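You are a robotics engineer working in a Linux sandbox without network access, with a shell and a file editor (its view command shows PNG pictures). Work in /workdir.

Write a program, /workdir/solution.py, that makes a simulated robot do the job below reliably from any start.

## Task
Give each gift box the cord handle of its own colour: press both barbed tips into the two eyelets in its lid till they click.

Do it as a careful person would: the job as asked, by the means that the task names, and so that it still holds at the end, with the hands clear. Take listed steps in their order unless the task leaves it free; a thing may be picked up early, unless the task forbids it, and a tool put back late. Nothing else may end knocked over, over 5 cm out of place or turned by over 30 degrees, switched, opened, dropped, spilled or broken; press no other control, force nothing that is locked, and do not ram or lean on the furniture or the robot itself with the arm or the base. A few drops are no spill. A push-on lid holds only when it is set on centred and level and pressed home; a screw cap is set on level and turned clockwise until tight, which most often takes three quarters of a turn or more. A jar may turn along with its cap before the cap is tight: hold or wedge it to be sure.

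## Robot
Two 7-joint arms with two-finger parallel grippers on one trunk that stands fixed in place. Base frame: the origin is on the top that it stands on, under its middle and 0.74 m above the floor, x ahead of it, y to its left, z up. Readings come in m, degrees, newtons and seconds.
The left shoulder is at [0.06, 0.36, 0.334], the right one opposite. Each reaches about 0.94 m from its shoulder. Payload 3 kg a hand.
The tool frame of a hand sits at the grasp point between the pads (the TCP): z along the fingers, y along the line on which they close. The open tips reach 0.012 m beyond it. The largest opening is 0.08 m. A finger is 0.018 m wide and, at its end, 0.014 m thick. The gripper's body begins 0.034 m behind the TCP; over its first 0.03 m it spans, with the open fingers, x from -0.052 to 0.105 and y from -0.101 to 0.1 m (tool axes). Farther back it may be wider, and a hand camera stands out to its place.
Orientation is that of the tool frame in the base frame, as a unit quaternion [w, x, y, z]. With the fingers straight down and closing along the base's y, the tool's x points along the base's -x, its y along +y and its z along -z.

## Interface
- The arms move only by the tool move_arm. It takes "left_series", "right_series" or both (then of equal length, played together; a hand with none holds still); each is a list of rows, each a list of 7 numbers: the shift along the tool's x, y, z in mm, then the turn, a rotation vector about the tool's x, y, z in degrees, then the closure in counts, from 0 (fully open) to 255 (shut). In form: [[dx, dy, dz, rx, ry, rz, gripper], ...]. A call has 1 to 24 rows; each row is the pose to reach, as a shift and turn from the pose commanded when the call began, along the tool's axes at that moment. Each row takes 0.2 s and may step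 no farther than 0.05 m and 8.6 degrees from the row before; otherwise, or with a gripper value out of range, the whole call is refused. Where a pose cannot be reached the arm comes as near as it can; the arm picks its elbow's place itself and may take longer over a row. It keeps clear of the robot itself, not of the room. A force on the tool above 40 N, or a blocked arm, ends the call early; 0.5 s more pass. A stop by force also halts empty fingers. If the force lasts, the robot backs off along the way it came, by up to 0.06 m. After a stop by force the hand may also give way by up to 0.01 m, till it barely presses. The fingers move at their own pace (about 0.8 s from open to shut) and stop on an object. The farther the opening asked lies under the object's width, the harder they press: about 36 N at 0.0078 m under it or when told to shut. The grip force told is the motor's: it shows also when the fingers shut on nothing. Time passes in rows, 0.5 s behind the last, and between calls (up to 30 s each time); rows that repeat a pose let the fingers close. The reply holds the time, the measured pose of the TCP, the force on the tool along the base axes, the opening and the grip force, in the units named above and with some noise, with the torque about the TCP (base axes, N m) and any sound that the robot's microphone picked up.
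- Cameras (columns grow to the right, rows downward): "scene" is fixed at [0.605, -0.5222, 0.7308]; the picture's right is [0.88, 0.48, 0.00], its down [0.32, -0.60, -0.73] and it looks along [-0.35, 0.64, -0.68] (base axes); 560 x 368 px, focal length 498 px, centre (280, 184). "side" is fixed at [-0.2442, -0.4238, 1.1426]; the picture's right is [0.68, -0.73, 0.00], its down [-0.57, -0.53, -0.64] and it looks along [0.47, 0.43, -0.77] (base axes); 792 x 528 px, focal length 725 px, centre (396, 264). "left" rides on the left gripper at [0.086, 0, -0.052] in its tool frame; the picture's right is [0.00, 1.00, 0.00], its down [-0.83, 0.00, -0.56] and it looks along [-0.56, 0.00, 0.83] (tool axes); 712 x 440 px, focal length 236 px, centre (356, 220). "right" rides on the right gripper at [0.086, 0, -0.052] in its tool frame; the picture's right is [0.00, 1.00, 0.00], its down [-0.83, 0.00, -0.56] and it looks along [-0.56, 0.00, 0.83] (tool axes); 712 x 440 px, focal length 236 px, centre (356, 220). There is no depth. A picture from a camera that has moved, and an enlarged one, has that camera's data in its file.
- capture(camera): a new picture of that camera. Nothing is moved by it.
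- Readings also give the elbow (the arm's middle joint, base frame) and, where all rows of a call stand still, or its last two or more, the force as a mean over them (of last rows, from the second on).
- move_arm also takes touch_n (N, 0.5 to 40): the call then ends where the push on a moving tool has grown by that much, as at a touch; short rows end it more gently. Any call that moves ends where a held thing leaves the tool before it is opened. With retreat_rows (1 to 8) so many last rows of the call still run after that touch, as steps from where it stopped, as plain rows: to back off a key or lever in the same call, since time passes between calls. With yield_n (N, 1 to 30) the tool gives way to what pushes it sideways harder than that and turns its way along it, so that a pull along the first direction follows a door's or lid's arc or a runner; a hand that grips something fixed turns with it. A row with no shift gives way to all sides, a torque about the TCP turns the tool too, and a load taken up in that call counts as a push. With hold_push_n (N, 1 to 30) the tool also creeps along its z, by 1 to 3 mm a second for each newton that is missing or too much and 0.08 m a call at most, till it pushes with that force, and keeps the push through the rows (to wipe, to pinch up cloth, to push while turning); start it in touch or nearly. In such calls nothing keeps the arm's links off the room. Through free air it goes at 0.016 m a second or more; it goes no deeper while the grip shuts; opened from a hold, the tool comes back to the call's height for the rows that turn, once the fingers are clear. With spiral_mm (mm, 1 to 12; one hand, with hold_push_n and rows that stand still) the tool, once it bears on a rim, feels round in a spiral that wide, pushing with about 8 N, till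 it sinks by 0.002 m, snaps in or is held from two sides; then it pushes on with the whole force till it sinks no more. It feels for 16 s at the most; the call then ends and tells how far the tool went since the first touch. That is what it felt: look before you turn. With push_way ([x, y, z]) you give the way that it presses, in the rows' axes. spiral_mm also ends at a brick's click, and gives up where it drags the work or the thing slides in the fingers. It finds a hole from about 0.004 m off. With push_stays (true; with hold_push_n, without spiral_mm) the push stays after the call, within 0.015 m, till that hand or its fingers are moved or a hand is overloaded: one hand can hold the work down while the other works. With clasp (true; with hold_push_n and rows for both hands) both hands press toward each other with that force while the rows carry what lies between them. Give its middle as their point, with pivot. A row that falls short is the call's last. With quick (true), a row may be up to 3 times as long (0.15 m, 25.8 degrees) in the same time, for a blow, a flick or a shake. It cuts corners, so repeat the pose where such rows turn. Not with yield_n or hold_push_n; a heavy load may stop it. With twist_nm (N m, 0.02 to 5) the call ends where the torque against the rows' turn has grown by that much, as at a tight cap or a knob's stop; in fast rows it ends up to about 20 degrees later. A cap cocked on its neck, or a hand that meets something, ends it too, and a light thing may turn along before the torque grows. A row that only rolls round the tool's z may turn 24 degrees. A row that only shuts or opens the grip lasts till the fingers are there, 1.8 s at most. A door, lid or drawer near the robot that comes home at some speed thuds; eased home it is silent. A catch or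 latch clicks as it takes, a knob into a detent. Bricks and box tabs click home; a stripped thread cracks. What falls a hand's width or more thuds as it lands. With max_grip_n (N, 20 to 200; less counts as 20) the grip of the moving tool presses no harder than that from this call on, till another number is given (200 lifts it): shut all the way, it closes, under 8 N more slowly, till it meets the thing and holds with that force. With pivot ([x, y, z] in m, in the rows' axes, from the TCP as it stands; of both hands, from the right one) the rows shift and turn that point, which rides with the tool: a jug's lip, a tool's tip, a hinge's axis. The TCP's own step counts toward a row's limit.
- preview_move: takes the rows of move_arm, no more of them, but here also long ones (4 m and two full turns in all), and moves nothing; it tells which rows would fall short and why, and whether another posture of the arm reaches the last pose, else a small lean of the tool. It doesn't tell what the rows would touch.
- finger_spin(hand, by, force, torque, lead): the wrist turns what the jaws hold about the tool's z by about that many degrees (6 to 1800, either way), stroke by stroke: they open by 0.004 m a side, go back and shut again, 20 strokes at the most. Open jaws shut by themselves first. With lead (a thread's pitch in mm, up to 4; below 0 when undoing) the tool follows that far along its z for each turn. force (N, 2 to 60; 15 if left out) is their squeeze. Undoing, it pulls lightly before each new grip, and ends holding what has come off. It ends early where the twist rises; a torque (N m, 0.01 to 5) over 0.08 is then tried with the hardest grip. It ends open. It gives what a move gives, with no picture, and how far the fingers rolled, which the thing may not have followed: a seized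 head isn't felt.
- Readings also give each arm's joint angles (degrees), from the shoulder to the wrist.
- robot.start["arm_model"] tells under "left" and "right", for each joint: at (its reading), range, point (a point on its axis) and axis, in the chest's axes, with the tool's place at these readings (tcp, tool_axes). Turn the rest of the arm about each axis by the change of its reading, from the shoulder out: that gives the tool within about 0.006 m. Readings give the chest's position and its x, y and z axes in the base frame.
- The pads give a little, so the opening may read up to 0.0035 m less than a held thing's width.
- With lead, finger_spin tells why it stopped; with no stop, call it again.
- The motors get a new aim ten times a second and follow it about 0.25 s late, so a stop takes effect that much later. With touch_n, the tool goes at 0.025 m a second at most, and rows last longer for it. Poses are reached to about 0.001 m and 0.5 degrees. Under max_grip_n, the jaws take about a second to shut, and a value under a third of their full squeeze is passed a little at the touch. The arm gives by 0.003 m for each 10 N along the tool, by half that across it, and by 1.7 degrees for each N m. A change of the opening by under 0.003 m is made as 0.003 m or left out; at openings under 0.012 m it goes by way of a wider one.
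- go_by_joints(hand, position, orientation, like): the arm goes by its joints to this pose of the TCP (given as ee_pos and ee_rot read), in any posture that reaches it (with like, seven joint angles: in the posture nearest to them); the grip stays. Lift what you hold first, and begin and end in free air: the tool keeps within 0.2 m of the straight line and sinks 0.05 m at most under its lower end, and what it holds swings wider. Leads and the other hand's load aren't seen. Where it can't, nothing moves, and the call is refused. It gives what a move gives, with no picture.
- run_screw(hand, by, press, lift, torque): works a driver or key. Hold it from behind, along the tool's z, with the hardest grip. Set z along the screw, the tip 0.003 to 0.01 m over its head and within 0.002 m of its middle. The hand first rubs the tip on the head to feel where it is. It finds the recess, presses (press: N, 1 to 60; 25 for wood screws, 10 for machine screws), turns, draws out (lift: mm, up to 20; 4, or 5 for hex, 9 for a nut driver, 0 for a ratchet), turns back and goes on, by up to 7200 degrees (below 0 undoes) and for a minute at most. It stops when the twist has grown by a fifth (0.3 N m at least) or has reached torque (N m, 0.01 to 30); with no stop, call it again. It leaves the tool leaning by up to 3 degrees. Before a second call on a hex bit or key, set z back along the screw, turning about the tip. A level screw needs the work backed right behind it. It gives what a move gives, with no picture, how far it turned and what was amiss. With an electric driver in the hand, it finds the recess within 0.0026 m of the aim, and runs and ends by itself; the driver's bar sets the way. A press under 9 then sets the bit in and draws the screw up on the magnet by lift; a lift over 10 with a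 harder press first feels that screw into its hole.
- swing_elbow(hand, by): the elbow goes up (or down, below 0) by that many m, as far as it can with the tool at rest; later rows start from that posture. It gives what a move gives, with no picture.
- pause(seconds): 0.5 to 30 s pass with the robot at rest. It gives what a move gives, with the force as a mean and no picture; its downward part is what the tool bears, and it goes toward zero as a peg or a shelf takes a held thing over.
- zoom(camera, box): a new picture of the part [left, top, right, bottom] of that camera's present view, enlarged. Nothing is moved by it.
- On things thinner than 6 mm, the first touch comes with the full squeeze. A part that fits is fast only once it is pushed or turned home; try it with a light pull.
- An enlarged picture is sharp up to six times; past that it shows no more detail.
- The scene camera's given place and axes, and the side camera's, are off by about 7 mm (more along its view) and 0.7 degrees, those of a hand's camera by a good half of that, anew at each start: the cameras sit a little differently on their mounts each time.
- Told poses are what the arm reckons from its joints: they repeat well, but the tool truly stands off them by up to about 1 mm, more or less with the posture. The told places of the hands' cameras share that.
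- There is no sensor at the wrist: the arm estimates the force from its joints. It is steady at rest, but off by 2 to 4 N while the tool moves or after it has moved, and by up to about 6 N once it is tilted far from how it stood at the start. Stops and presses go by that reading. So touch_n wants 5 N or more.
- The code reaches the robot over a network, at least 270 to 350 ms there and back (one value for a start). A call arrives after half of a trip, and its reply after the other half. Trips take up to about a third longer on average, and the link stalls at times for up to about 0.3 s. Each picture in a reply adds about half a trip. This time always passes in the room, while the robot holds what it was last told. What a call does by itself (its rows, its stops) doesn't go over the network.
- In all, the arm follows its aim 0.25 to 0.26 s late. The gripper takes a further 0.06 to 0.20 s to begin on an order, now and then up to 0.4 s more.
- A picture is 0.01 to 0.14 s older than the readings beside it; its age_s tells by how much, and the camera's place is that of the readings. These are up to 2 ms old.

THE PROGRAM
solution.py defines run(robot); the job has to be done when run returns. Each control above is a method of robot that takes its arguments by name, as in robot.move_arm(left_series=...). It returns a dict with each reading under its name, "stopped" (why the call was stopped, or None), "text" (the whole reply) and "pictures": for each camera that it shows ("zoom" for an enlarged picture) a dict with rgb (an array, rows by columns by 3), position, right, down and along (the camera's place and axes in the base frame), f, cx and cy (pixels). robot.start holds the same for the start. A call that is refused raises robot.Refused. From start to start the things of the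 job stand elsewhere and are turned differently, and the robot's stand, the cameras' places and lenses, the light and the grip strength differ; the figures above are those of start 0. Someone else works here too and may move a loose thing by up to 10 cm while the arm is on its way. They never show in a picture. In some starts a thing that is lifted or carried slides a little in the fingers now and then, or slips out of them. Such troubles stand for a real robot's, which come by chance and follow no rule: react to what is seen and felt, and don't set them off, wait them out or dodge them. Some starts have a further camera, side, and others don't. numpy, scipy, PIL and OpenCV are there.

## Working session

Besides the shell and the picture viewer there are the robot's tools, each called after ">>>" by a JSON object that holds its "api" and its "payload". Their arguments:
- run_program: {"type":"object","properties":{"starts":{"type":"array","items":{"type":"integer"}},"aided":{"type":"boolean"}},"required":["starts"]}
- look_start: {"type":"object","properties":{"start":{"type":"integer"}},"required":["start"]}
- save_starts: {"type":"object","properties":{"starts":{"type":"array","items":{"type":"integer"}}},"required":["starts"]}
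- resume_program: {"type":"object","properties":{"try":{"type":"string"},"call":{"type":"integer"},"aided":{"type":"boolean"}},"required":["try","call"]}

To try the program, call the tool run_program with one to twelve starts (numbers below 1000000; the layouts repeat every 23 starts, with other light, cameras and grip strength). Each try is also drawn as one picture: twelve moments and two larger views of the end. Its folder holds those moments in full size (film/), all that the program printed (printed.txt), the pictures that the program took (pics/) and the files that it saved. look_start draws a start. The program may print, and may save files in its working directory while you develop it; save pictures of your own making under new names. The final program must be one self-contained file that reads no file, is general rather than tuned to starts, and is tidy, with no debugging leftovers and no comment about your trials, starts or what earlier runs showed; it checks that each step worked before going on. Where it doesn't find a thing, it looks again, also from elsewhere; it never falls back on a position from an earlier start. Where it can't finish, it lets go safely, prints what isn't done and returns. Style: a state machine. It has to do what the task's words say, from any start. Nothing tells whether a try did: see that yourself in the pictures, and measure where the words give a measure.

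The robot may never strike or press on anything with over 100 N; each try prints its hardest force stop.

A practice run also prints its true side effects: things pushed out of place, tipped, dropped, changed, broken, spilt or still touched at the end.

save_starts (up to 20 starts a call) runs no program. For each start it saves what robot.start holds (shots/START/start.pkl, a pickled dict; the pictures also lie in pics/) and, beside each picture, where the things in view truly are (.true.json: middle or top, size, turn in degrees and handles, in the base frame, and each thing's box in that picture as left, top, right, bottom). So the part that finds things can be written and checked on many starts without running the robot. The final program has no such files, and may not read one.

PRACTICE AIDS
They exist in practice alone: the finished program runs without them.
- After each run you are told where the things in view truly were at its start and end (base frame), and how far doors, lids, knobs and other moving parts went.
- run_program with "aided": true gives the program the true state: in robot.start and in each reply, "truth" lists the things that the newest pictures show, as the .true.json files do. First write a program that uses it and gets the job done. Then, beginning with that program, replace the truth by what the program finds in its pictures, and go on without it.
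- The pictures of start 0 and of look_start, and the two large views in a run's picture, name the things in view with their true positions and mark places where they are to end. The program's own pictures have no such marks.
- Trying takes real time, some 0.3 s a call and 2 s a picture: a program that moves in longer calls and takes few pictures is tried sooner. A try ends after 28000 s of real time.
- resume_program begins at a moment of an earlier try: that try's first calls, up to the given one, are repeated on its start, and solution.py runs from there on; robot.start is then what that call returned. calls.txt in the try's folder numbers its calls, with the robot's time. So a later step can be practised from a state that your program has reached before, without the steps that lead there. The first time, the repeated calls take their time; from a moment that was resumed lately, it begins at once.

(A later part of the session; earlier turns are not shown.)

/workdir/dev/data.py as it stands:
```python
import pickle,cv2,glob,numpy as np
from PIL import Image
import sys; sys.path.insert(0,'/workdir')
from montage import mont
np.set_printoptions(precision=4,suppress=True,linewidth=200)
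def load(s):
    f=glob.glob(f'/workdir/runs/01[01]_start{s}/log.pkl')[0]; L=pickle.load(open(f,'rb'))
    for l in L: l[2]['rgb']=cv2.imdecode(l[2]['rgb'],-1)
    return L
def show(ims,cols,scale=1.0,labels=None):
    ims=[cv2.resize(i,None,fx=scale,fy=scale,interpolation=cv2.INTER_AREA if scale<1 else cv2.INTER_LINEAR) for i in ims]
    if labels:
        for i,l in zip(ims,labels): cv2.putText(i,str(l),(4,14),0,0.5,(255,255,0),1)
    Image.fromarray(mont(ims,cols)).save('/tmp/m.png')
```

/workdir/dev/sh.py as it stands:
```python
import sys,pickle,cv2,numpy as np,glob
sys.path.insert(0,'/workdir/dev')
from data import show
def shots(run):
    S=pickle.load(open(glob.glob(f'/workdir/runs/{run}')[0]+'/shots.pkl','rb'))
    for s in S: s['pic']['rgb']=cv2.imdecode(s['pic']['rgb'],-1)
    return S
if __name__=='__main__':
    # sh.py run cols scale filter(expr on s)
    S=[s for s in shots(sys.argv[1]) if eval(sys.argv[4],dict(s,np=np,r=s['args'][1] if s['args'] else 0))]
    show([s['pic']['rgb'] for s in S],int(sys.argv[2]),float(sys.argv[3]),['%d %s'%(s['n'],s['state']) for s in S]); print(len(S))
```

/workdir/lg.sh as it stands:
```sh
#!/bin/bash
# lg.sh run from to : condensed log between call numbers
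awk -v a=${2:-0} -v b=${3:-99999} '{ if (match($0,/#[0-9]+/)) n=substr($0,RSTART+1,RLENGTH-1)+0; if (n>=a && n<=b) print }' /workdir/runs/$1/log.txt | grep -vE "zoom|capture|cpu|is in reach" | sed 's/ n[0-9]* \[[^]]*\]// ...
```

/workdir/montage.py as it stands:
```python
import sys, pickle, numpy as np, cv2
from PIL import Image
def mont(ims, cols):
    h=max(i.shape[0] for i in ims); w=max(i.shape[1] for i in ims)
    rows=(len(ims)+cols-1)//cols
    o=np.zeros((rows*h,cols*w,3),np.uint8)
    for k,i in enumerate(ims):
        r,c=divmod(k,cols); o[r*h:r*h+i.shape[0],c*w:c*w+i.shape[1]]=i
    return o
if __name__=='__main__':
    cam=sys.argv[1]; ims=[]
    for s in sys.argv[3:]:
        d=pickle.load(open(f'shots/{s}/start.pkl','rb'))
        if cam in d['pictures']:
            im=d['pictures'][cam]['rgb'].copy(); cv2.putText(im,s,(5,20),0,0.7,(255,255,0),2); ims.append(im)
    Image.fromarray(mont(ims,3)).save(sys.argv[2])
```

View /tmp/m.png

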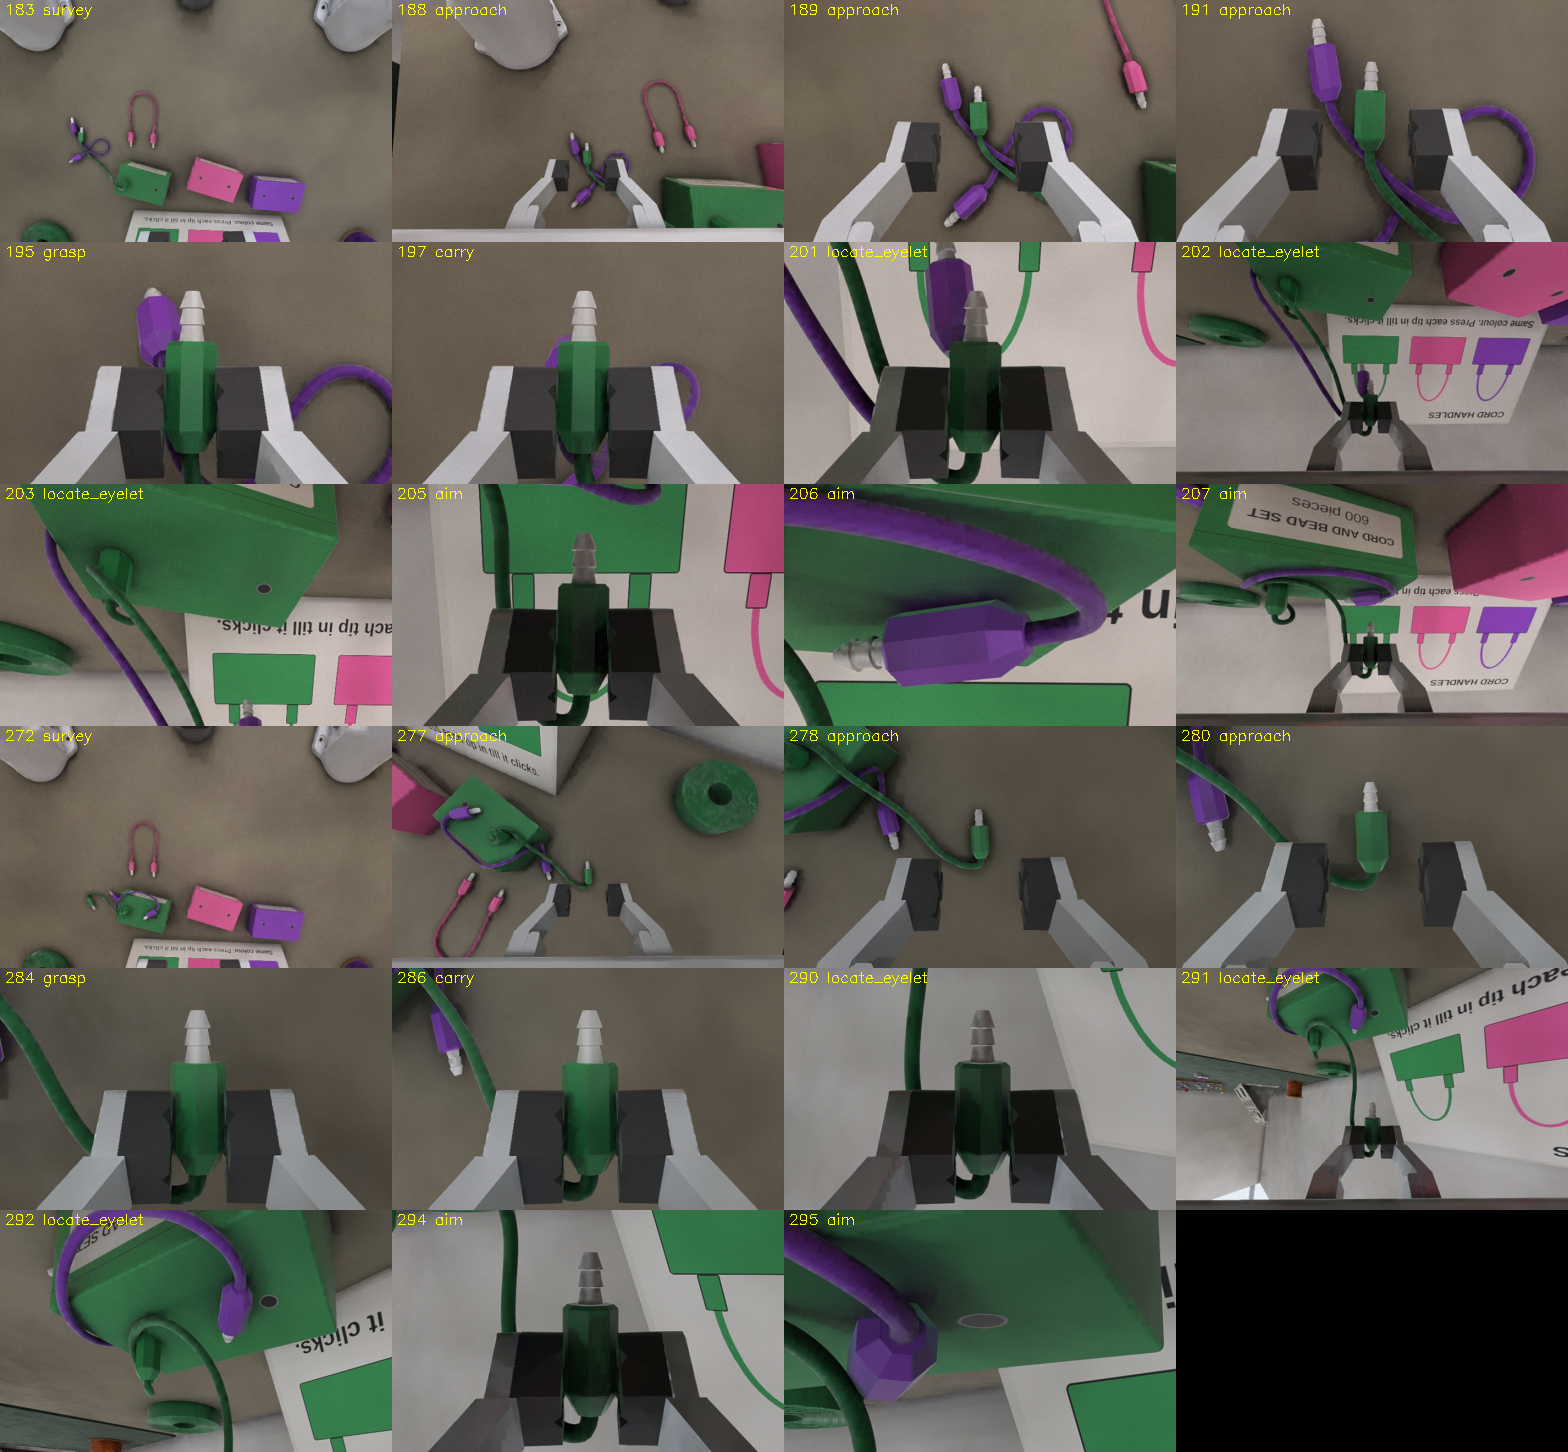

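```bash
cd /workdir && python - <<'E'
import sys; sys.path.insert(0,'dev')
from sh import *
S=shots('012_start4')
s=[s for s in S if s['state']=='aim'][0]
for t in s['truth']: print(t)
E
for s in 0 1 2 3 5 6 7 8; do echo == $s; grep -E "STOPPED|thud|TRUTH moved" runs/013_start$s/log.txt | sed 's/ n[0-9]* \[[^]]*\]//; s/like \[[^]]*\]//; s/q \[[^]]*\]//; s/  */ /g' | grep -v "touch" | cut -c1-200 | head -12; done
```

```text
{'name': 'purple cord handle', 'centre': [0.278, -0.085, 0.003], 'corners': [[0.244, -0.066, 0.002], [0.251, -0.112, 0.002], [0.334, -0.107, 0.007], [0.326, -0.048, 0.007]], 'top_z': 0.007}
{'name': 'purple cord tip', 'centre': [0.343, -0.045, 0.007], 'size': [0.013, 0.013, 0.036], 'yaw': -82.0, 'tilt': 90, 'foot_top_z': [0.0, 0.013]}
{'name': 'purple cord tip', 'centre': [0.351, -0.105, 0.007], 'size': [0.013, 0.013, 0.036], 'yaw': -82.0, 'tilt': 90, 'foot_top_z': [0.0, 0.013]}
{'name': 'pink cord handle', 'centre': [0.226, -0.205, 0.003], 'corners': [[0.19, -0.192, 0.002], [0.204, -0.237, 0.002], [0.286, -0.218, 0.007], [0.268, -0.161, 0.007]], 'top_z': 0.007}
{'name': 'pink cord tip', 'centre': [0.284, -0.156, 0.007], 'size': [0.013, 0.013, 0.036], 'yaw': -72.0, 'tilt': 90, 'foot_top_z': [0.0, 0.013]}
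{'name': 'pink cord tip', 'centre': [0.302, -0.213, 0.007], 'size': [0.013, 0.013, 0.036], 'yaw': -72.0, 'tilt': 90, 'foot_top_z': [0.0, 0.013]}
{'name': 'green cord handle', 'centre': [0.387, -0.294, 0.056], 'corners': [[0.297, -0.317, 0.007], [0.297, -0.317, 0.007], [0.447, -0.277, 0.122], [0.443, -0.268, 0.124]], 'top_z': 0.129}
{'name': 'green cord tip', 'centre': [0.285, -0.328, 0.007], 'size': [0.013, 0.013, 0.036], 'yaw': 132.0, 'tilt': 90, 'foot_top_z': [-0.002, 0.015]}
{'name': 'green cord tip', 'centre': [0.443, -0.268, 0.107], 'size': [0.013, 0.013, 0.036], 'yaw': 59.0, 'tilt': 1, 'foot_top_z': [0.089, 0.125]}
{'name': 'green gift box', 'centre': [0.432, -0.234, 0.03], 'size': [0.12, 0.075, 0.06], 'yaw': -76.0, 'tilt': 0, 'foot_top_z': [0.0, 0.06]}
{'name': 'pink gift box', 'centre': [0.431, -0.077, 0.03], 'size': [0.12, 0.075, 0.06], 'yaw': -92.0, 'tilt': 0, 'foot_top_z': [0.0, 0.06]}
{'name': 'handle chart', 'centre': [0.617, -0.124, 0.113], 'size': [0.42, 0.17, 0.225], 'yaw': -94.0, 'tilt': 0, 'foot_top_z': [0.0, 0.225]}
{'name': 'green webbing roll', 'centre': [0.625, -0.53, 0.013], 'size': [0.124, 0.121, 0.025], 'yaw': -90.0, 'tilt': 0, 'foot_top_z': [0.0, 0.025]}
{'name': 'purple gift box', 'centre': [0.421, 0.095, 0.03], 'size': [0.12, 0.075, 0.06], 'yaw': -95.0, 'tilt': 0, 'foot_top_z': [0.0, 0.06]}
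== 0
 #345 626.1 move_arm l -> [ 0.276 -0.1369 0.0242] F [ 1.2 -0.7 0.5] w 0.0112 STOPPED stopped in row 1 (left hand): the force on the tool changed by as much as was asked; the commanded pose now lies on
 #388 713.8 move_arm r -> [0.2433 0.0141 0.0161] F [-0.3 0.1 0. ] w 0.0110 STOPPED stopped in row 2 (right hand): the force on the tool changed by as much as was asked; the commanded pose now lies on 
 #401 741.1 move_arm l -> [ 0.2866 -0.1367 0.0239] F [-1.6 0.6 3. ] w 0.0282 STOPPED stopped in row 2 (left hand): the force on the tool changed by as much as was asked; the commanded pose now lies on
 #519 947.6 move_arm l -> [ 0.2793 -0.1389 0.024 ] F [-0.7 -0.5 1.2] w 0.0110 STOPPED stopped in row 2 (left hand): the force on the tool changed by as much as was asked; the commanded pose now lies o
== 1
 #205 365.7 move_arm l -> [ 0.2431 -0.2124 0.0241] F [ 0.2 -0.7 0.6] w 0.0110 STOPPED stopped in row 2 (left hand): the force on the tool changed by as much as was asked; the commanded pose now lies o
 #226 403.8 move_arm l -> [ 0.2434 -0.2125 0.0241] F [-1. 0.6 0. ] w 0.0112 STOPPED stopped in row 2 (left hand): the force on the tool changed by as much as was asked; the commanded pose now lies on 
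 #283 498.7 move_arm l -> [ 0.2533 -0.2167 0.021 ] F [-0.7 1.2 -1.7] w 0.0278 STOPPED stopped in row 2 (left hand): the force on the tool changed by as much as was asked; the commanded pose now lies o
 #353 637.0 go_by_joints r -> [ 0.2796 -0.0538 0.3137] F [ 0.3 0.5 -2.6] w 0.0000 STOPPED stopped (right hand): the held thing left the tool; the commanded pose is now the measured one <heard: thud>
 #354 638.0 move_arm r -> [ 0.2797 -0.0542 0.3413] F [-0.4 -0.4 -3.2] w 0.0000 <heard: thud>
== 2
 #88 151.6 move_arm l -> [ 0.1839 -0.0139 0.016 ] F [0.2 0.6 1.6] w 0.0112 STOPPED stopped in row 2 (left hand): the force on the tool changed by as much as was asked; the commanded pose now lies on t
 #214 345.8 move_arm r -> [ 0.437 -0.0946 0.087 ] F [-1.1 1.9 3.4] w 0.0112 STOPPED stopped in row 2 (right hand): the force on the tool passed its limit at 46 N (the readings are from after the stop)
 #222 355.7 move_arm r -> [ 0.4352 -0.0945 0.0871] F [0.3 1. 5.3] w 0.0112 STOPPED stopped in row 2 (right hand): the force on the tool passed its limit at 46 N (the readings are from after the stop);
 #235 371.6 move_arm r -> [ 0.4333 -0.0945 0.0869] F [1.1 1.9 1.4] w 0.0112 STOPPED stopped in row 2 (right hand): the force on the tool passed its limit at 46 N (the readings are from after the stop)
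 #303 462.9 move_arm l -> [ 0.4394 -0.0877 0.0869] F [-1.4 3.4 3.1] w 0.0118 STOPPED stopped in row 2 (left hand): the force on the tool passed its limit at 45 N (the readings are from after the stop)
 #312 474.0 move_arm l -> [ 0.4377 -0.0865 0.0871] F [-1.6 3.6 4.9] w 0.0118 STOPPED stopped in row 2 (left hand): the force on the tool passed its limit at 42 N (the readings are from after the stop)
 #334 500.7 move_arm l -> [ 0.4389 -0.0855 0.0871] F [-2.2 2.4 2.9] w 0.0115 STOPPED stopped in row 2 (left hand): the force on the tool passed its limit at 43 N (the readings are from after the stop)
 #487 737.4 move_arm l -> [ 0.2772 -0.1371 0.0252] F [1. 2. 0.9] w 0.0112 STOPPED stopped in row 1 (left hand): the force on the tool changed by as much as was asked; the commanded pose now lies on th
 #508 770.7 move_arm l -> [ 0.2766 -0.1376 0.0251] F [-1.1 1.9 0. ] w 0.0118 STOPPED stopped in row 2 (left hand): the force on the tool changed by as much as was asked; the commanded pose now lies on
 #524 794.3 move_arm l -> [ 0.2823 -0.148 0.0247] F [-0.2 1.4 0.4] w 0.0278 STOPPED stopped in row 2 (left hand): the force on the tool changed by as much as was asked; the commanded pose now lies on 
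 #540 821.2 move_arm l -> [ 0.2826 -0.1476 0.026 ] F [-0.3 2.5 0.9] w 0.0278 STOPPED stopped in row 2 (left hand): the force on the tool changed by as much as was asked; the commanded pose now lies on
 #582 896.1 move_arm l -> [ 0.2837 -0.1478 0.0273] F [-2. 2. 2.] w 0.0278 STOPPED stopped in row 2 (left hand): the force on the tool changed by as much as was asked; the commanded pose now lies on th
== 3
 #89 134.2 move_arm r -> [ 0.1837 -0.061 0.019 ] F [-0.1 -1.5 4. ] w 0.0118 STOPPED stopped in row 2 (right hand): the force on the tool changed by as much as was asked; the commanded pose now lies on
 #152 251.8 move_arm r -> [0.2428 0.0881 0.0166] F [-0.9 1.2 1.7] w 0.0114 STOPPED stopped in row 1 (right hand): the force on the tool changed by as much as was asked; the commanded pose now lies on 
 #173 291.1 move_arm r -> [0.271 0. 0.0248] F [1.8 1.3 1.3] w 0.0118 STOPPED stopped in row 1 (right hand): the force on the tool changed by as much as was asked; the commanded pose now lies on the ro
 #201 348.9 move_arm l -> [ 0.2768 -0.1368 0.024 ] F [ 0.8 -0.8 -0.5] w 0.0118 STOPPED stopped in row 1 (left hand): the force on the tool changed by as much as was asked; the commanded pose now lies 
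 #301 551.8 move_arm l -> [ 0.2673 -0.012 0.0234] F [ 1. -0.6 0.5] w 0.0277 STOPPED stopped in row 2 (left hand): the force on the tool changed by as much as was asked; the commanded pose now lies on 
 #351 649.4 move_arm l -> [ 0.1884 -0.0747 0.0223] F [-0.1 0.2 -1.4] w 0.0110 STOPPED stopped in row 2 (left hand): the force on the tool changed by as much as was asked; the commanded pose now lies o
 #395 729.6 move_arm l -> [ 0.1845 -0.1359 0.0242] F [ 0.8 -0.3 0.3] w 0.0114 STOPPED stopped in row 1 (left hand): the force on the tool changed by as much as was asked; the commanded pose now lies o
 #487 930.0 move_arm l -> [ 0.1737 -0.1439 0.0241] F [-0.6 -2.2 -1.4] w 0.0285 STOPPED stopped in row 2 (left hand): the force on the tool changed by as much as was asked; the commanded pose now lies 
 #506 970.1 move_arm l -> [ 0.2687 -0.1546 0.0244] F [-1.4 -2.1 -0.4] w 0.0285 STOPPED stopped in row 2 (left hand): the force on the tool changed by as much as was asked; the commanded pose now lies 
 #525 1012.6 move_arm l -> [ 0.2647 -0.1586 0.0257] F [-0.9 -2.6 1.5] w 0.0281 STOPPED stopped in row 2 (left hand): the force on the tool changed by as much as was asked; the commanded pose now lies 
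 #537 1036.8 move_arm l -> [ 0.2655 -0.1594 0.0259] F [ 0. -0.8 0.7] w 0.0281 STOPPED stopped in row 2 (left hand): the force on the tool changed by as much as was asked; the commanded pose now lies o
 #560 1078.1 move_arm l -> [ 0.2668 -0.163 0.0244] F [ 3.4 -2.1 -0.5] w 0.0285 STOPPED stopped in row 2 (left hand): the force on the tool changed by as much as was asked; the commanded pose now lies 
== 5
 #80 131.1 move_arm r -> [0.1898 0.0001 0.024 ] F [-0.7 -1.3 2. ] w 0.0111 STOPPED stopped in row 2 (right hand): the force on the tool changed by as much as was asked; the commanded pose now lies on 
 #108 179.2 move_arm l -> [0.2439 0.1369 0.0453] F [0.2 0. 1.5] w 0.0115 STOPPED stopped in row 1 (left hand): the force on the tool changed by as much as was asked; the commanded pose now lies on the
 TRUTH moved purple gift box [ 0.317 0.124 0.03 -0.087] -> [ 0.321 0.126 0.03 -0.09 ]
 #203 351.1 move_arm r -> [ 0.2715 -0.0748 0.017 ] F [-0.4 -2. 1.8] w 0.0107 STOPPED stopped in row 2 (right hand): the force on the tool changed by as much as was asked; the commanded pose now lies o
 #266 451.0 move_arm l -> [ 0.2428 -0.1341 0.1292] F [ 1. -0.7 -2. ] w 0.0281 <heard: thud>
 #286 485.1 move_arm l -> [ 0.1565 -0.0619 0.0255] F [0.7 0.1 2.2] w 0.0118 STOPPED stopped in row 1 (left hand): the force on the tool changed by as much as was asked; the commanded pose now lies on 
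 #298 509.2 move_arm l -> [ 0.1518 -0.0955 0.0228] F [-0.5 -0.3 0. ] w 0.0278 STOPPED stopped in row 2 (left hand): the force on the tool changed by as much as was asked; the commanded pose now lies o
== 6
 #181 283.2 move_arm l -> [ 0.2451 -0.0888 0.0165] F [0.9 0.5 3.5] w 0.0118 STOPPED stopped in row 2 (left hand): the force on the tool changed by as much as was asked; the commanded pose now lies on 
 #223 360.2 move_arm l -> [ 0.2482 -0.15 0.0175] F [ 3. -1.7 3.6] w 0.0116 STOPPED stopped in row 2 (left hand): the force on the tool changed by as much as was asked; the commanded pose now lies on t
 #235 380.6 move_arm l -> [0.2749 0.004 0.0225] F [2.7 0.8 2.9] w 0.0275 STOPPED stopped in row 2 (left hand): the force on the tool changed by as much as was asked; the commanded pose now lies on the
 #247 398.9 move_arm l -> [0.2954 0.0194 0.0242] F [2.3 0.9 2.2] w 0.0276 STOPPED stopped in row 2 (left hand): the force on the tool changed by as much as was asked; the commanded pose now lies on th
 #266 433.5 move_arm l -> [0.2684 0.0148 0.016 ] F [1.3 1. 2.9] w 0.0275 STOPPED stopped in row 2 (left hand): the force on the tool changed by as much as was asked; the commanded pose now lies on the
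 #275 449.8 move_arm l -> [0.2712 0.0009 0.0289] F [1.6 0. 1.6] w 0.0111 STOPPED stopped in row 1 (left hand): the force on the tool changed by as much as was asked; the commanded pose now lies on the
 #294 480.2 move_arm l -> [ 0.2674 -0.0039 0.0249] F [1.3 0.5 1.7] w 0.0281 STOPPED stopped in row 3 (left hand): the force on the tool changed by as much as was asked; the commanded pose now lies on 
 #322 524.9 move_arm l -> [ 0.2713 -0.0004 0.0161] F [ 2.8 -0.4 3.6] w 0.0118 STOPPED stopped in row 1 (left hand): the force on the tool changed by as much as was asked; the commanded pose now lies o
 #343 561.0 move_arm l -> [ 0.1895 -0.0747 0.0158] F [1.2 2.6 1.2] w 0.0117 STOPPED stopped in row 2 (left hand): the force on the tool changed by as much as was asked; the commanded pose now lies on 
 #376 620.2 move_arm l -> [ 0.2185 -0.079 0.016 ] F [3.5 1.2 3.1] w 0.0277 STOPPED stopped in row 2 (left hand): the force on the tool changed by as much as was asked; the commanded pose now lies on t
 #385 633.9 move_arm l -> [ 0.2439 -0.0616 0.0244] F [3.1 0.3 1. ] w 0.0110 STOPPED stopped in row 1 (left hand): the force on the tool changed by as much as was asked; the commanded pose now lies on 
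 #406 669.0 move_arm l -> [ 0.243 -0.1371 0.0238] F [3.3 0.9 3.6] w 0.0111 STOPPED stopped in row 1 (left hand): the force on the tool changed by as much as was asked; the commanded pose now lies on t
== 7
 #105 171.5 move_arm l -> [ 0.1832 -0.1364 0.016 ] F [0.2 1.1 2.2] w 0.0112 STOPPED stopped in row 2 (left hand): the force on the tool changed by as much as was asked; the commanded pose now lies on 
 #147 245.4 move_arm l -> [ 0.2899 -0.0188 0.0161] F [1.5 0.7 2.6] w 0.0112 STOPPED stopped in row 2 (left hand): the force on the tool changed by as much as was asked; the commanded pose now lies on 
 #283 472.9 move_arm r -> [ 0.2896 -0.0182 0.0239] F [-0.4 0.4 2.4] w 0.0108 STOPPED stopped in row 1 (right hand): the force on the tool changed by as much as was asked; the commanded pose now lies o
 #325 543.0 move_arm r -> [0.2715 0.0003 0.0242] F [-0.1 -0.3 0.3] w 0.0112 STOPPED stopped in row 2 (right hand): the force on the tool changed by as much as was asked; the commanded pose now lies on
 #337 563.9 move_arm r -> [ 0.2846 -0.0149 0.0186] F [-0.7 1.2 2.7] w 0.0281 STOPPED stopped in row 2 (right hand): the force on the tool changed by as much as was asked; the commanded pose now lies o
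 #358 598.1 move_arm r -> [ 0.2893 -0.0188 0.0251] F [-0.7 0.3 -0.3] w 0.0112 STOPPED stopped in row 1 (right hand): the force on the tool changed by as much as was asked; the commanded pose now lies 
== 8
 #219 358.3 move_arm r -> [0.183 0.1373 0.0245] F [ 0.5 -1.2 5.3] w 0.0114 STOPPED stopped in row 1 (right hand): the force on the tool changed by as much as was asked; the commanded pose now lies on 
 #354 603.6 move_arm r -> [0.1853 0.1364 0.0266] F [0.5 0.6 4.3] w 0.0109 STOPPED stopped in row 2 (right hand): the force on the tool changed by as much as was asked; the commanded pose now lies on t
 #391 658.4 move_arm r -> [ 0.1833 -0.2112 0.0183] F [0. 1. 5.3] w 0.0112 STOPPED stopped in row 1 (right hand): the force on the tool changed by as much as was asked; the commanded pose now lies on t
 #434 738.8 move_arm l -> [ 0.298 -0.2682 0.0146] F [ 0.1 2.6 -0.2] w 0.0282 STOPPED stopped in row 2 (left hand): the force on the tool passed its limit at 40 N (the readings are from after the stop)
 #459 782.9 move_arm l -> [ 0.288 -0.2894 0.0226] F [0.6 2. 2. ] w 0.0281 STOPPED stopped in row 2 (left hand): the force on the tool changed by as much as was asked; the commanded pose now lies on th
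 #547 932.8 move_arm l -> [ 0.2906 -0.2808 0.026 ] F [0. 2.8 1.2] w 0.0117 STOPPED stopped in row 1 (left hand): the force on the tool changed by as much as was asked; the commanded pose now lies on t
```

```bash
cd /workdir && cat > dev/inhand.py <<'E'
import sys,glob,os; sys.path.insert(0,'/workdir/dev')
from sh import *
def true_hold(s):
    """true centre in tool frame (mm), true slant"""
    best=None
    for t in s['truth'] or []:
        if t['name'].endswith('tip'):
            c=(np.array(t['centre'])-s['place'])@s['turn']
            if np.linalg.norm(c)<0.035 and (best is None or abs(c[1])<abs(best[0][1])): best=(c,t)
    if best is None: return None
    c,t=best
    nose,sl=s['hold']; ax=s['turn']@np.array([np.cos(np.radians(sl)),0,np.sin(np.radians(sl))])
    # slant from tilt: find slant near prior whose world tilt matches
    sls=sl+np.arange(-40,40,0.25); A=(s['turn']@np.array([np.cos(np.radians(sls)),0*sls,np.sin(np.radians(sls))]))
    tl=np.degrees(np.arccos(np.abs(A[2])))
    k=np.argmin(np.abs(tl-t['tilt'])+0.02*np.abs(sls-sl))
    return c*1000,sls[k],t
def inhand(run):
    return [s for s in shots(run) if s['args'] and abs(s['args'][1]-0.028)<1e-9]
if __name__=='__main__':
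  for run in sys.argv[1:]:
    o=[]
    for s in inhand(run):
        th=true_hold(s)
        if th is None: o.append('%d:none'%s['n']); continue
        nose,sl=s['hold']; ax=np.array([np.cos(np.radians(sl)),0,np.sin(np.radians(sl))]); c=nose*1000-18*ax
        d=th[0]-c; n=np.array([-ax[2],0,ax[0]])
        o.append('%s%d:%.0f,%.0f,%.0f'%(s['state'][0],s['n'],d@ax,d@n,th[1]-sl) if max(abs(d@ax),abs(d@n))>1.5 or abs(th[1]-sl)>2.5 else '.')
    print(run,' '.join(o))
E
python dev/inhand.py 012_start4 013_start0 013_start1 013_start2 013_start3 013_start5 013_start6 013_start7 013_start8
```

```text
012_start4 . . . . . . . . . . . . l136:-2,0,0 . . . . . g219:-6,-0,0 c221:-6,-0,0 . . . . . . g301:2,0,0 . l311:2,1,-0 .
013_start0 g41:-6,0,-0 c43:-6,1,-0 . . . . . . . . . . g170:-5,-1,0 c172:-5,1,0 . . g212:-2,0,0 c214:-2,-0,0 g233:-5,0,-0 c235:-5,-0,-0 g254:-5,-0,0 c256:-6,-1,-0 g275:-5,-0,0 c277:-5,-1,0 g296:-5,0,0 c298:-6,-0,0 g317:-5,-0,0 c319:-5,-0,0 . . g361:-6,0,-0 c363:-6,1,0 g382:-5,-1,0 c384:-5,-0,0 . . . . g465:-2,0,0 c467:-2,0,0 g492:-4,0,0 c494:-4,1,0 . .
013_start1 g40:-3,-1,0 c42:-3,0,0 g61:2,-1,0 c63:3,-1,-0 g82:-6,0,0 c84:-6,-0,0 . . g124:2,-0,-0 . . . g157:-5,-0,0 c159:-4,-1,0 g178:-3,-0,0 c180:-3,-0,0 g199:-3,-1,0 c201:-3,-1,0 g220:-4,-0,0 c222:-4,0,0 . . . . . .
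013_start2 g40:-6,0,0 c42:-5,0,0 g61:-4,-1,0 c63:-3,0,0 g82:-2,-0,0 c84:-2,0,-0 g103:-5,0,0 c105:-5,-0,0 . . . . . . . . g173:-3,1,0 c175:-3,1,0 . . . . . . . . g373:0,-1,-6 c375:1,-1,-6 . . . . g481:-4,-0,0 c483:-4,0,0 g502:-5,0,0 c504:-5,0,0
013_start3 g40:-4,1,0 c42:-4,1,0 . . l67:2,-0,0 . . . . . g104:-7,0,0 c106:-6,-0,0 g125:-6,2,-10 c127:-6,3,-10 . . g167:-6,1,-0 c169:-6,-0,-0 g195:-4,-0,0 c197:-5,2,0 g217:-7,0,-0 c219:-7,-0,-0 g238:4,-0,0 c240:4,0,0 g259:-6,1,1 c261:-6,0,1 . . . c347:2,-0,-1 g368:-5,-0,-1 c370:-5,-1,-1 g389:-6,0,0 c391:-5,-0,-0 g468:-6,-0,0 c470:-6,-1,0
013_start5 . . g63:-3,-0,0 c65:-4,0,0 . . . . . c171:-2,0,0 . . g225:2,0,-0 c227:2,0,-0 l234:2,0,0 . g263:-4,-0,0 c265:-3,0,0 . . g313:-8,-0,0 c315:-7,-0,0 g335:-6,0,0 c337:-6,-0,0 . . . g400:-2,2,-20 c402:-3,2,-20 . . g442:-2,-0,0 c444:-3,0,0 . c465:-2,-1,-0 g484:-5,-0,0 c486:-5,-0,0 g505:-3,-0,0 c507:-3,-1,-0 . . . . g576:2,-1,12 c578:2,-1,12
013_start6 . . . . g74:-3,1,0 c76:-3,0,0 . . . . g132:-5,1,0 c134:-6,-0,0 . . . . g196:-6,0,0 c198:-6,-0,0 g217:-5,0,0 c219:-5,0,0 g269:-8,-0,-0 c271:-8,-1,-0 g316:-5,1,0 c318:-5,0,0 g337:-6,0,0 c339:-5,-0,0 g358:-2,-0,0 c360:-3,-0,0 g379:-4,-0,-0 c381:-4,-0,-0 g400:-3,1,0 c402:-3,1,0 . c423:-2,1,0 g442:-5,1,-0 c444:-6,0,-0 g463:1,-2,13 c465:0,-2,13 g484:-6,-0,0 c486:-6,-0,0 g505:-2,-1,-0 c507:-2,1,0 . . . .
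013_start7 g40:2,-1,0 c42:3,-0,0 l45:3,-1,-0 c48:3,-0,-0 l51:3,-1,-0 a55:2,-1,1 g78:2,-0,0 c80:3,-1,0 g99:-7,0,0 c101:-7,0,0 . . g141:-2,1,-0 c143:-2,0,0 . . . . . . g218:-7,0,0 c220:-6,1,0 . . . . g277:-4,0,0 c279:-4,1,0 . . g319:-6,-1,-0 c321:-6,-0,0 g352:-4,-0,0 c354:-4,-0,0 . .
013_start8 . c44:2,1,0 . c66:2,-0,1 . a73:2,-0,-1 . . . a111:2,1,-2 . . . . g192:-6,-1,-0 c194:-5,-0,-0 g213:-6,-0,-0 c215:-6,-1,-0 g245:2,-0,0 c247:2,0,0 g273:-9,0,0 c275:-9,-1,0 g294:-11,0,0 c296:-10,-1,0 g315:-10,-0,0 c317:-9,-1,0 g348:2,-4,0 c350:1,-5,0 g370:-0,0,-3 c372:-1,0,3 . . . . g411:-11,-0,0 c413:-10,-0,-0 . c439:2,1,-0 . c481:-1,2,0 . . . .
```

```bash
cd /workdir && ./lg.sh 013_start1 335 372 190; python dev/sh.py 013_start1 4 0.5 "338<=n<=362"; cat runs/013_start1/printed.txt | tail -5 | cut -c1-400
```

```text
 #335 604.0 move_arm l -> [ 0.2433 -0.2127 0.0498] F [-1.1 -0.1 -1.5] w 0.0278 q [ 72. 35. -1. 114. 27. 32. -109.]
 #336 605.9 move_arm l -> [ 0.2437 -0.2132 0.2 ] F [ 0.9 -0.7 -0.9] w 0.0278 q [ 74. 18. -5. 115. 21. 48. -101.]
survey @605.9 #336
 #337 610.4 go_by_joints l -> [ 0.3635 -0.0001 0.4212] F [-0.3 -2. -1.7] w 0.0278 q [ 42. -7. 2. 112. 14. 90. 42.]
 boxes -80 [0.4206 0.1026] 118.5 [1 1] m0; -22 [ 0.4147 -0.0538] 101.1 [0 0] m3; 131 [ 0.4524 -0.2724] 75.8 [0 0] m12
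 tips -22 [ 0.367 -0.194] -27 s1.10 c0; -22 [ 0.296 -0.154] -46 s1.00 c0; 131 [ 0.227 -0.219] -165 s1.04 c0; 131 [ 0.256 -0.205] 124 s0.99 c0
choose @610.4 #338
 plan right hue -22 cost 11.4 first [ 0.283 -0.14 0.34 133.829 -42. ] last [ 0.283 -0.14 0.016 133.829 -42. ] about 
approach @610.4 #338
 #339 617.3 go_by_joints l -> [0.2993 0.3601 0.6852] F [ 1.1 0.3 -1.9] w 0.0278 q [ 0. -40. 0. 100. -0. 120. 0.]
 #340 619.9 go_by_joints r -> [ 0.2824 -0.1403 0.34 ] F [-0.2 -1.4 -2.4] w 0.0278 q [ 53. -36. 12. 154. -33. 78. -60.]
 #342 622.5 move_arm r -> [ 0.2831 -0.1394 0.1254] F [ 0.7 0.7 -0.7] w 0.0278 q [ 45. -4. 16. 161. -53. 52. -28.]
 #345 625.0 move_arm r -> [ 0.2817 -0.1417 0.051 ] F [ 0. 0.3 -2.1] w 0.0278 q [ 44. 13. 14. 157. -67. 49. -13.]
 #347 627.8 move_arm r -> [ 0.2823 -0.1415 0.0179] F [-1. -1.6 4.7] w 0.0277 q [ 45. 21. 13. 153. -72. 48. -7.]
grasp @627.8 #347
 #348 629.4 move_arm r -> [ 0.2834 -0.1404 0.0179] F [1.3 0. 7.1] w 0.0115 q [ 45. 21. 13. 153. -72. 48. -7.]
 #349 630.4 move_arm r -> [ 0.282 -0.142 0.0477] F [-0.8 -0.1 -3. ] w 0.0115 q [ 44. 14. 15. 156. -66. 49. -12.]
 hold [15.0748 0. 29.2523] 42.1 -> None
carry @630.4 #350
 #351 633.5 move_arm r -> [ 0.2822 -0.141 0.3404] F [-0.7 1. -2. ] w 0.0115 q [ 52. -36. 14. 154. -32. 79. -60.]
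 hold [15.0748 0. 29.2523] 42.1 -> None
 #353 637.0 go_by_joints r -> [ 0.2796 -0.0538 0.3137] F [ 0.3 0.5 -2.6] w 0.0000 q [ 45. -22. 16. 143. -10. 71. -48.] STOPPED stopped (right hand): the held thing left the tool; the command
 plan right hue -22 cost 5.2 first [ 0.33 0.052 0.32 70. 12.885] last [ 0.402 -0.142 0.145 70. 47.885] about 0
carry @637.0 #353
 #354 638.0 move_arm r -> [ 0.2797 -0.0542 0.3413] F [-0.4 -0.4 -3.2] w 0.0000 q [ 45. -24. 15. 140. -10. 75. -49.] <heard: thud>
 plan right hue -22 cost 5.2 first [ 0.33 0.052 0.32 70. 12.885] last [ 0.402 -0.142 0.145 70. 47.885] about 0
let_go @638.0 #354
 #355 639.9 move_arm r -> [ 0.2797 -0.0542 0.3409] F [-0.5 -0.6 -2.1] w 0.0280 q [ 45. -24. 15. 140. -10. 75. -49.]
survey @639.9 #355
 #356 643.1 go_by_joints r -> [0.3632 0.0005 0.4214] F [ 0. -0.3 -0.7] w 0.0280 q [ 38. -7. 6. 112. 14. 90. 42.]
 boxes -80 [0.4206 0.1026] 118.5 [1 1] m0; -22 [ 0.4143 -0.0572] 101.1 [0 0] m4; 131 [ 0.4522 -0.2759] 75.8 [0 0] m12
 tips -22 [0.043 0.037] 128 s1.04 c0; 131 [ 0.227 -0.222] -167 s0.99 c0
choose @643.1 #357
 #358 646.6 go_by_joints r -> [ 0.2989 -0.3606 0.6857] F [ 0.4 -0.7 -1.7] w 0.0280 q [ 0. -40. -0. 100. -0. 120. 0.]
 plan right hue -22 cost 5.2 first [ 0.33 0.052 0.32 70. 12.885] last [ 0.402 -0.142 0.145 70. 47.885] about 0
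survey @646.6 #358
 #359 649.5 go_by_joints l -> [0.3634 0.0005 0.4216] F [ 1.7 -0.3 -1.9] w 0.0278 q [ 38. -7. 5. 112. 14. 90. 42.]
 boxes -80 [0.4206 0.1026] 118.5 [1 1] m0; -22 [ 0.4145 -0.0541] 101.1 [0 0] m10; 131 [ 0.4522 -0.2726] 75.7 [0 0] m12
 tips -22 [0.043 0.04 ] 127 s1.09 c0; 131 [ 0.227 -0.22 ] -165 s1.03 c0; 131 [ 0.256 -0.206] 125 s1.01 c0
choose @649.5 #360
 #361 654.0 go_by_joints l -> [0.3005 0.3598 0.6856] F [ 1.1 1.3 -0.8] w 0.0278 q [ 0. -40. 0. 100. -0. 120. -0.]
 plan right hue -22 cost 5.2 first [ 0.33 0.052 0.32 70. 12.885] last [ 0.402 -0.142 0.145 70. 47.885] about 0
survey @654.0 #361
 boxes -80 [0.4206 0.1026] 118.5 [1 1] m0; -22 [ 0.4145 -0.0541] 101.1 [0 0] m16; 131 [ 0.4522 -0.2726] 75.7 [0 0] m12
 tips -22 [0.043 0.04 ] 127 s1.09 c0; 131 [ 0.227 -0.22 ] -165 s1.03 c0; 131 [ 0.256 -0.206] 125 s1.01 c0
finish @654.0 #361
8
Not done: 2 of 2 tips aren't in the box at [ 0.41 -0.05].
Not done: 2 of 2 tips aren't in the box at [ 0.45 -0.27].
654 s ScagCLo ScagCLo ScagCLo ScagCLo ScagClmPo ScagCLo ScagCLo ScagCLo ScagCLo ScagClmPo Scao Scao Scao Scao ScaScao Scao ScagCCo ScScSF [2, 0, 0]
```

View /tmp/m.png

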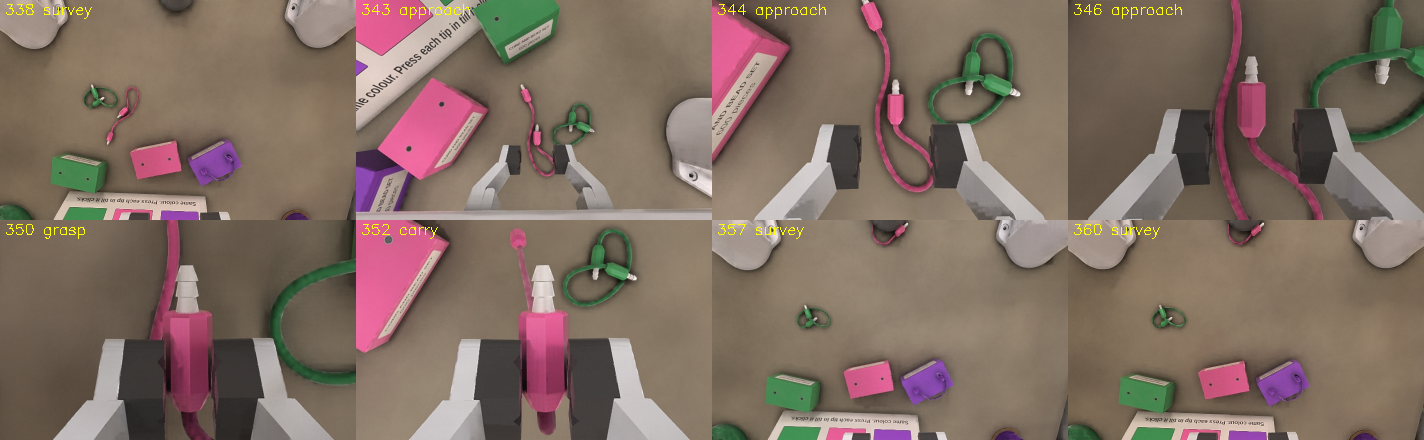

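```bash
cd /workdir && python - <<'E'
import sys,glob,json; sys.path.insert(0,'dev')
from sh import *
for run in ['012_start4']+['013_start%d'%k for k in (0,1,2,3,5,6,7,8)]:
    S=shots(run); k=int(run.split('start')[1])
    last={}; out=[]
    for s in S:
        if s['n']>130: break
        for t in s['truth']:
            if t['name'].endswith('tip'): continue
            c=np.array(t['centre'])
            if t['name'] in last and np.abs(c-last[t['name']]).max()>0.008 and not (s['hue'] is not None and s['state'] not in('approach',) and t['name'].endswith('handle') and t['name'].startswith({-8:'pur',-2:'pin',13:'gre'}[int(s['hue']/10)])):
                out.append('%d %s %s %s->%s'%(s['n'],s['state'],t['name'],last[t['name']][:2],c[:2]))
            last[t['name']]=c
    print(run,out)
    f=glob.glob(f'shots/{k}/pics/*scene.true.json')
    T=json.load(open(f[0])); T=T if isinstance(T,list) else T.get('things',T)
    first={t['name']:np.array(t['centre']) for t in S[0]['truth']}
    print('    vs start',[(t['name'],np.round(first[t['name']]-t['centre'],3)) for t in T if t['name'] in first and not t['name'].endswith('tip') and np.abs(first[t['name']]-t['centre']).max()>0.005])
E
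```

```text
012_start4 []
    vs start []
013_start0 []
    vs start []
013_start1 []
    vs start []
013_start2 []
    vs start []
013_start3 []
    vs start []
013_start5 []
    vs start []Traceback (most recent call last):
  File "<stdin>", line 11, in <module>
KeyError: -7
```

```bash
cd /workdir && grep -n "#3[0-9][0-9] \|#4[0-9][0-9] " runs/013_start7/log.txt | tail -3 | cut -c1-100; tail -2 runs/013_start7/printed.txt | cut -c1-400; python dev/sh.py 013_start7 5 0.42 "state=='survey'"
```

```text
728:    #389 652.4 go_by_joints l like [ 41.  -7.   2. 112.  14.  90.  42.] -> [0.3638 0.0002 0.4215
729:    #390 652.4 zoom l
734:    #391 656.0 go_by_joints l like [  0. -40.   0. 100.   0. 120.   0.] -> [0.2994 0.3602 0.6858
Not done: 2 of 2 tips aren't in the box at [0.46 0.01].
656 s ScagClClmPo ScagCLo ScagCLo ScagCLo ScagCLo ScagCLo ScagClmPo ScagCLo ScagClmPo ScagCLo ScagCLo ScagCLo Scao ScagCLo ScagCLo ScScSF [1, 0, 2]
19
```

View /tmp/m.png

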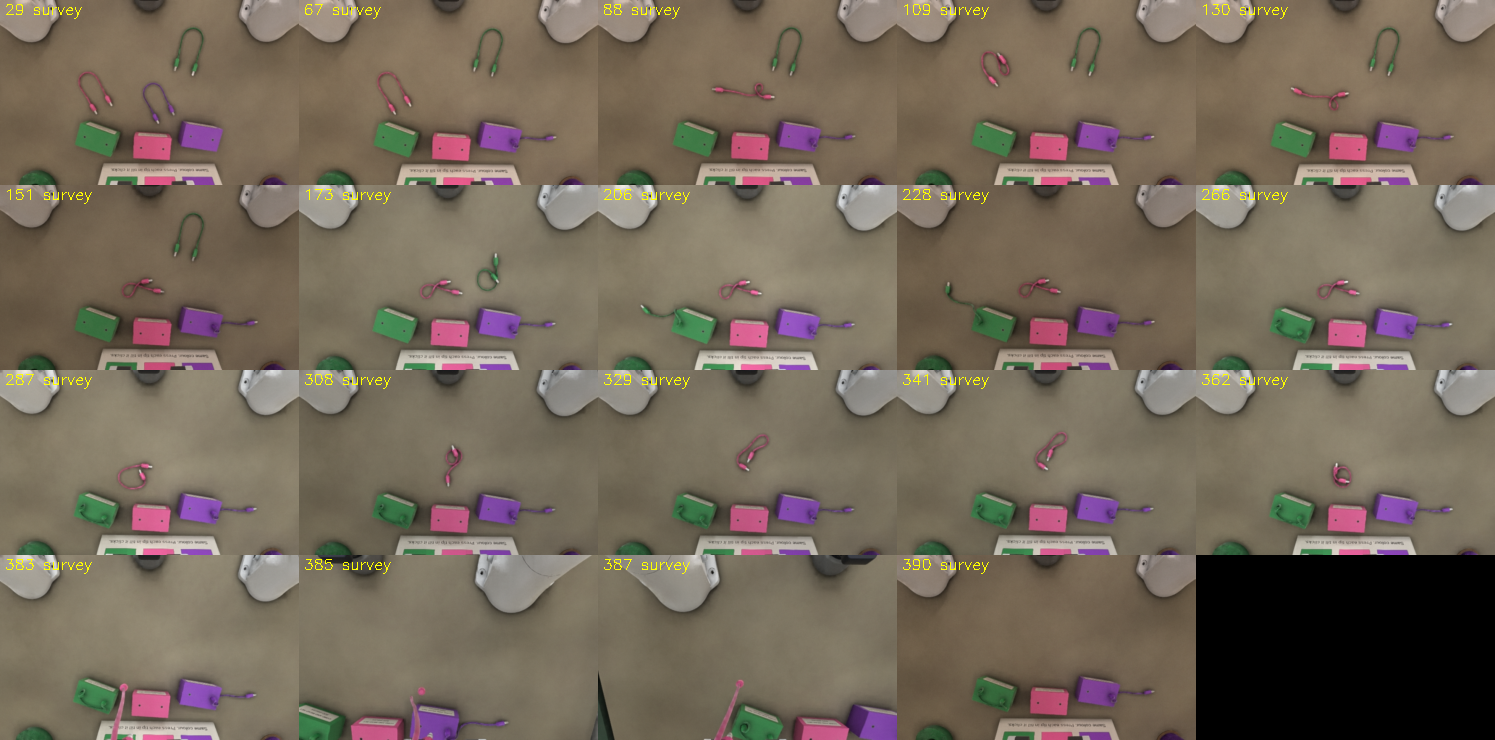

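```bash
cd /workdir && cat > dev/collect.py <<'E'
import sys,pickle; sys.path.insert(0,'/workdir/dev')
from inhand import *
D=[]
for run in sys.argv[1:]:
    for s in inhand(run):
        th=true_hold(s)
        if th is None: continue
        s['run']=run; s['true']=th[:2]; s.pop('truth'); D.append(s)
pickle.dump(D,open('/tmp/inhand.pkl','wb')); print(len(D))
E
python dev/collect.py 012_start4 013_start0 013_start1 013_start2 013_start3 013_start5 013_start6 013_start7 013_start8 && python - <<'E'
import sys,pickle; sys.path.insert(0,'dev')
from data import *
D=pickle.load(open('/tmp/inhand.pkl','rb'))
A=[s for s in D if s['state']=='aim']; print(len(A), A[0]['pic']['rgb'].shape,A[0]['pic']['f'])
B=[s for s in D if s['state']=='grasp' and s['hold'][1]>20][::12]
C=[s for s in D if s['state']=='grasp' and s['hold'][1]<20][::14]
L=A[::4][:6]+B[:3]+C[:3]
show([s['pic']['rgb'][:,226:486] for s in L],6,1.15,['%s %d %.0f'%(s['run'][-1],s['n'],s['hold'][1]) for s in L])
E
```

```text
343
20 (440, 712, 3) 797.0
```

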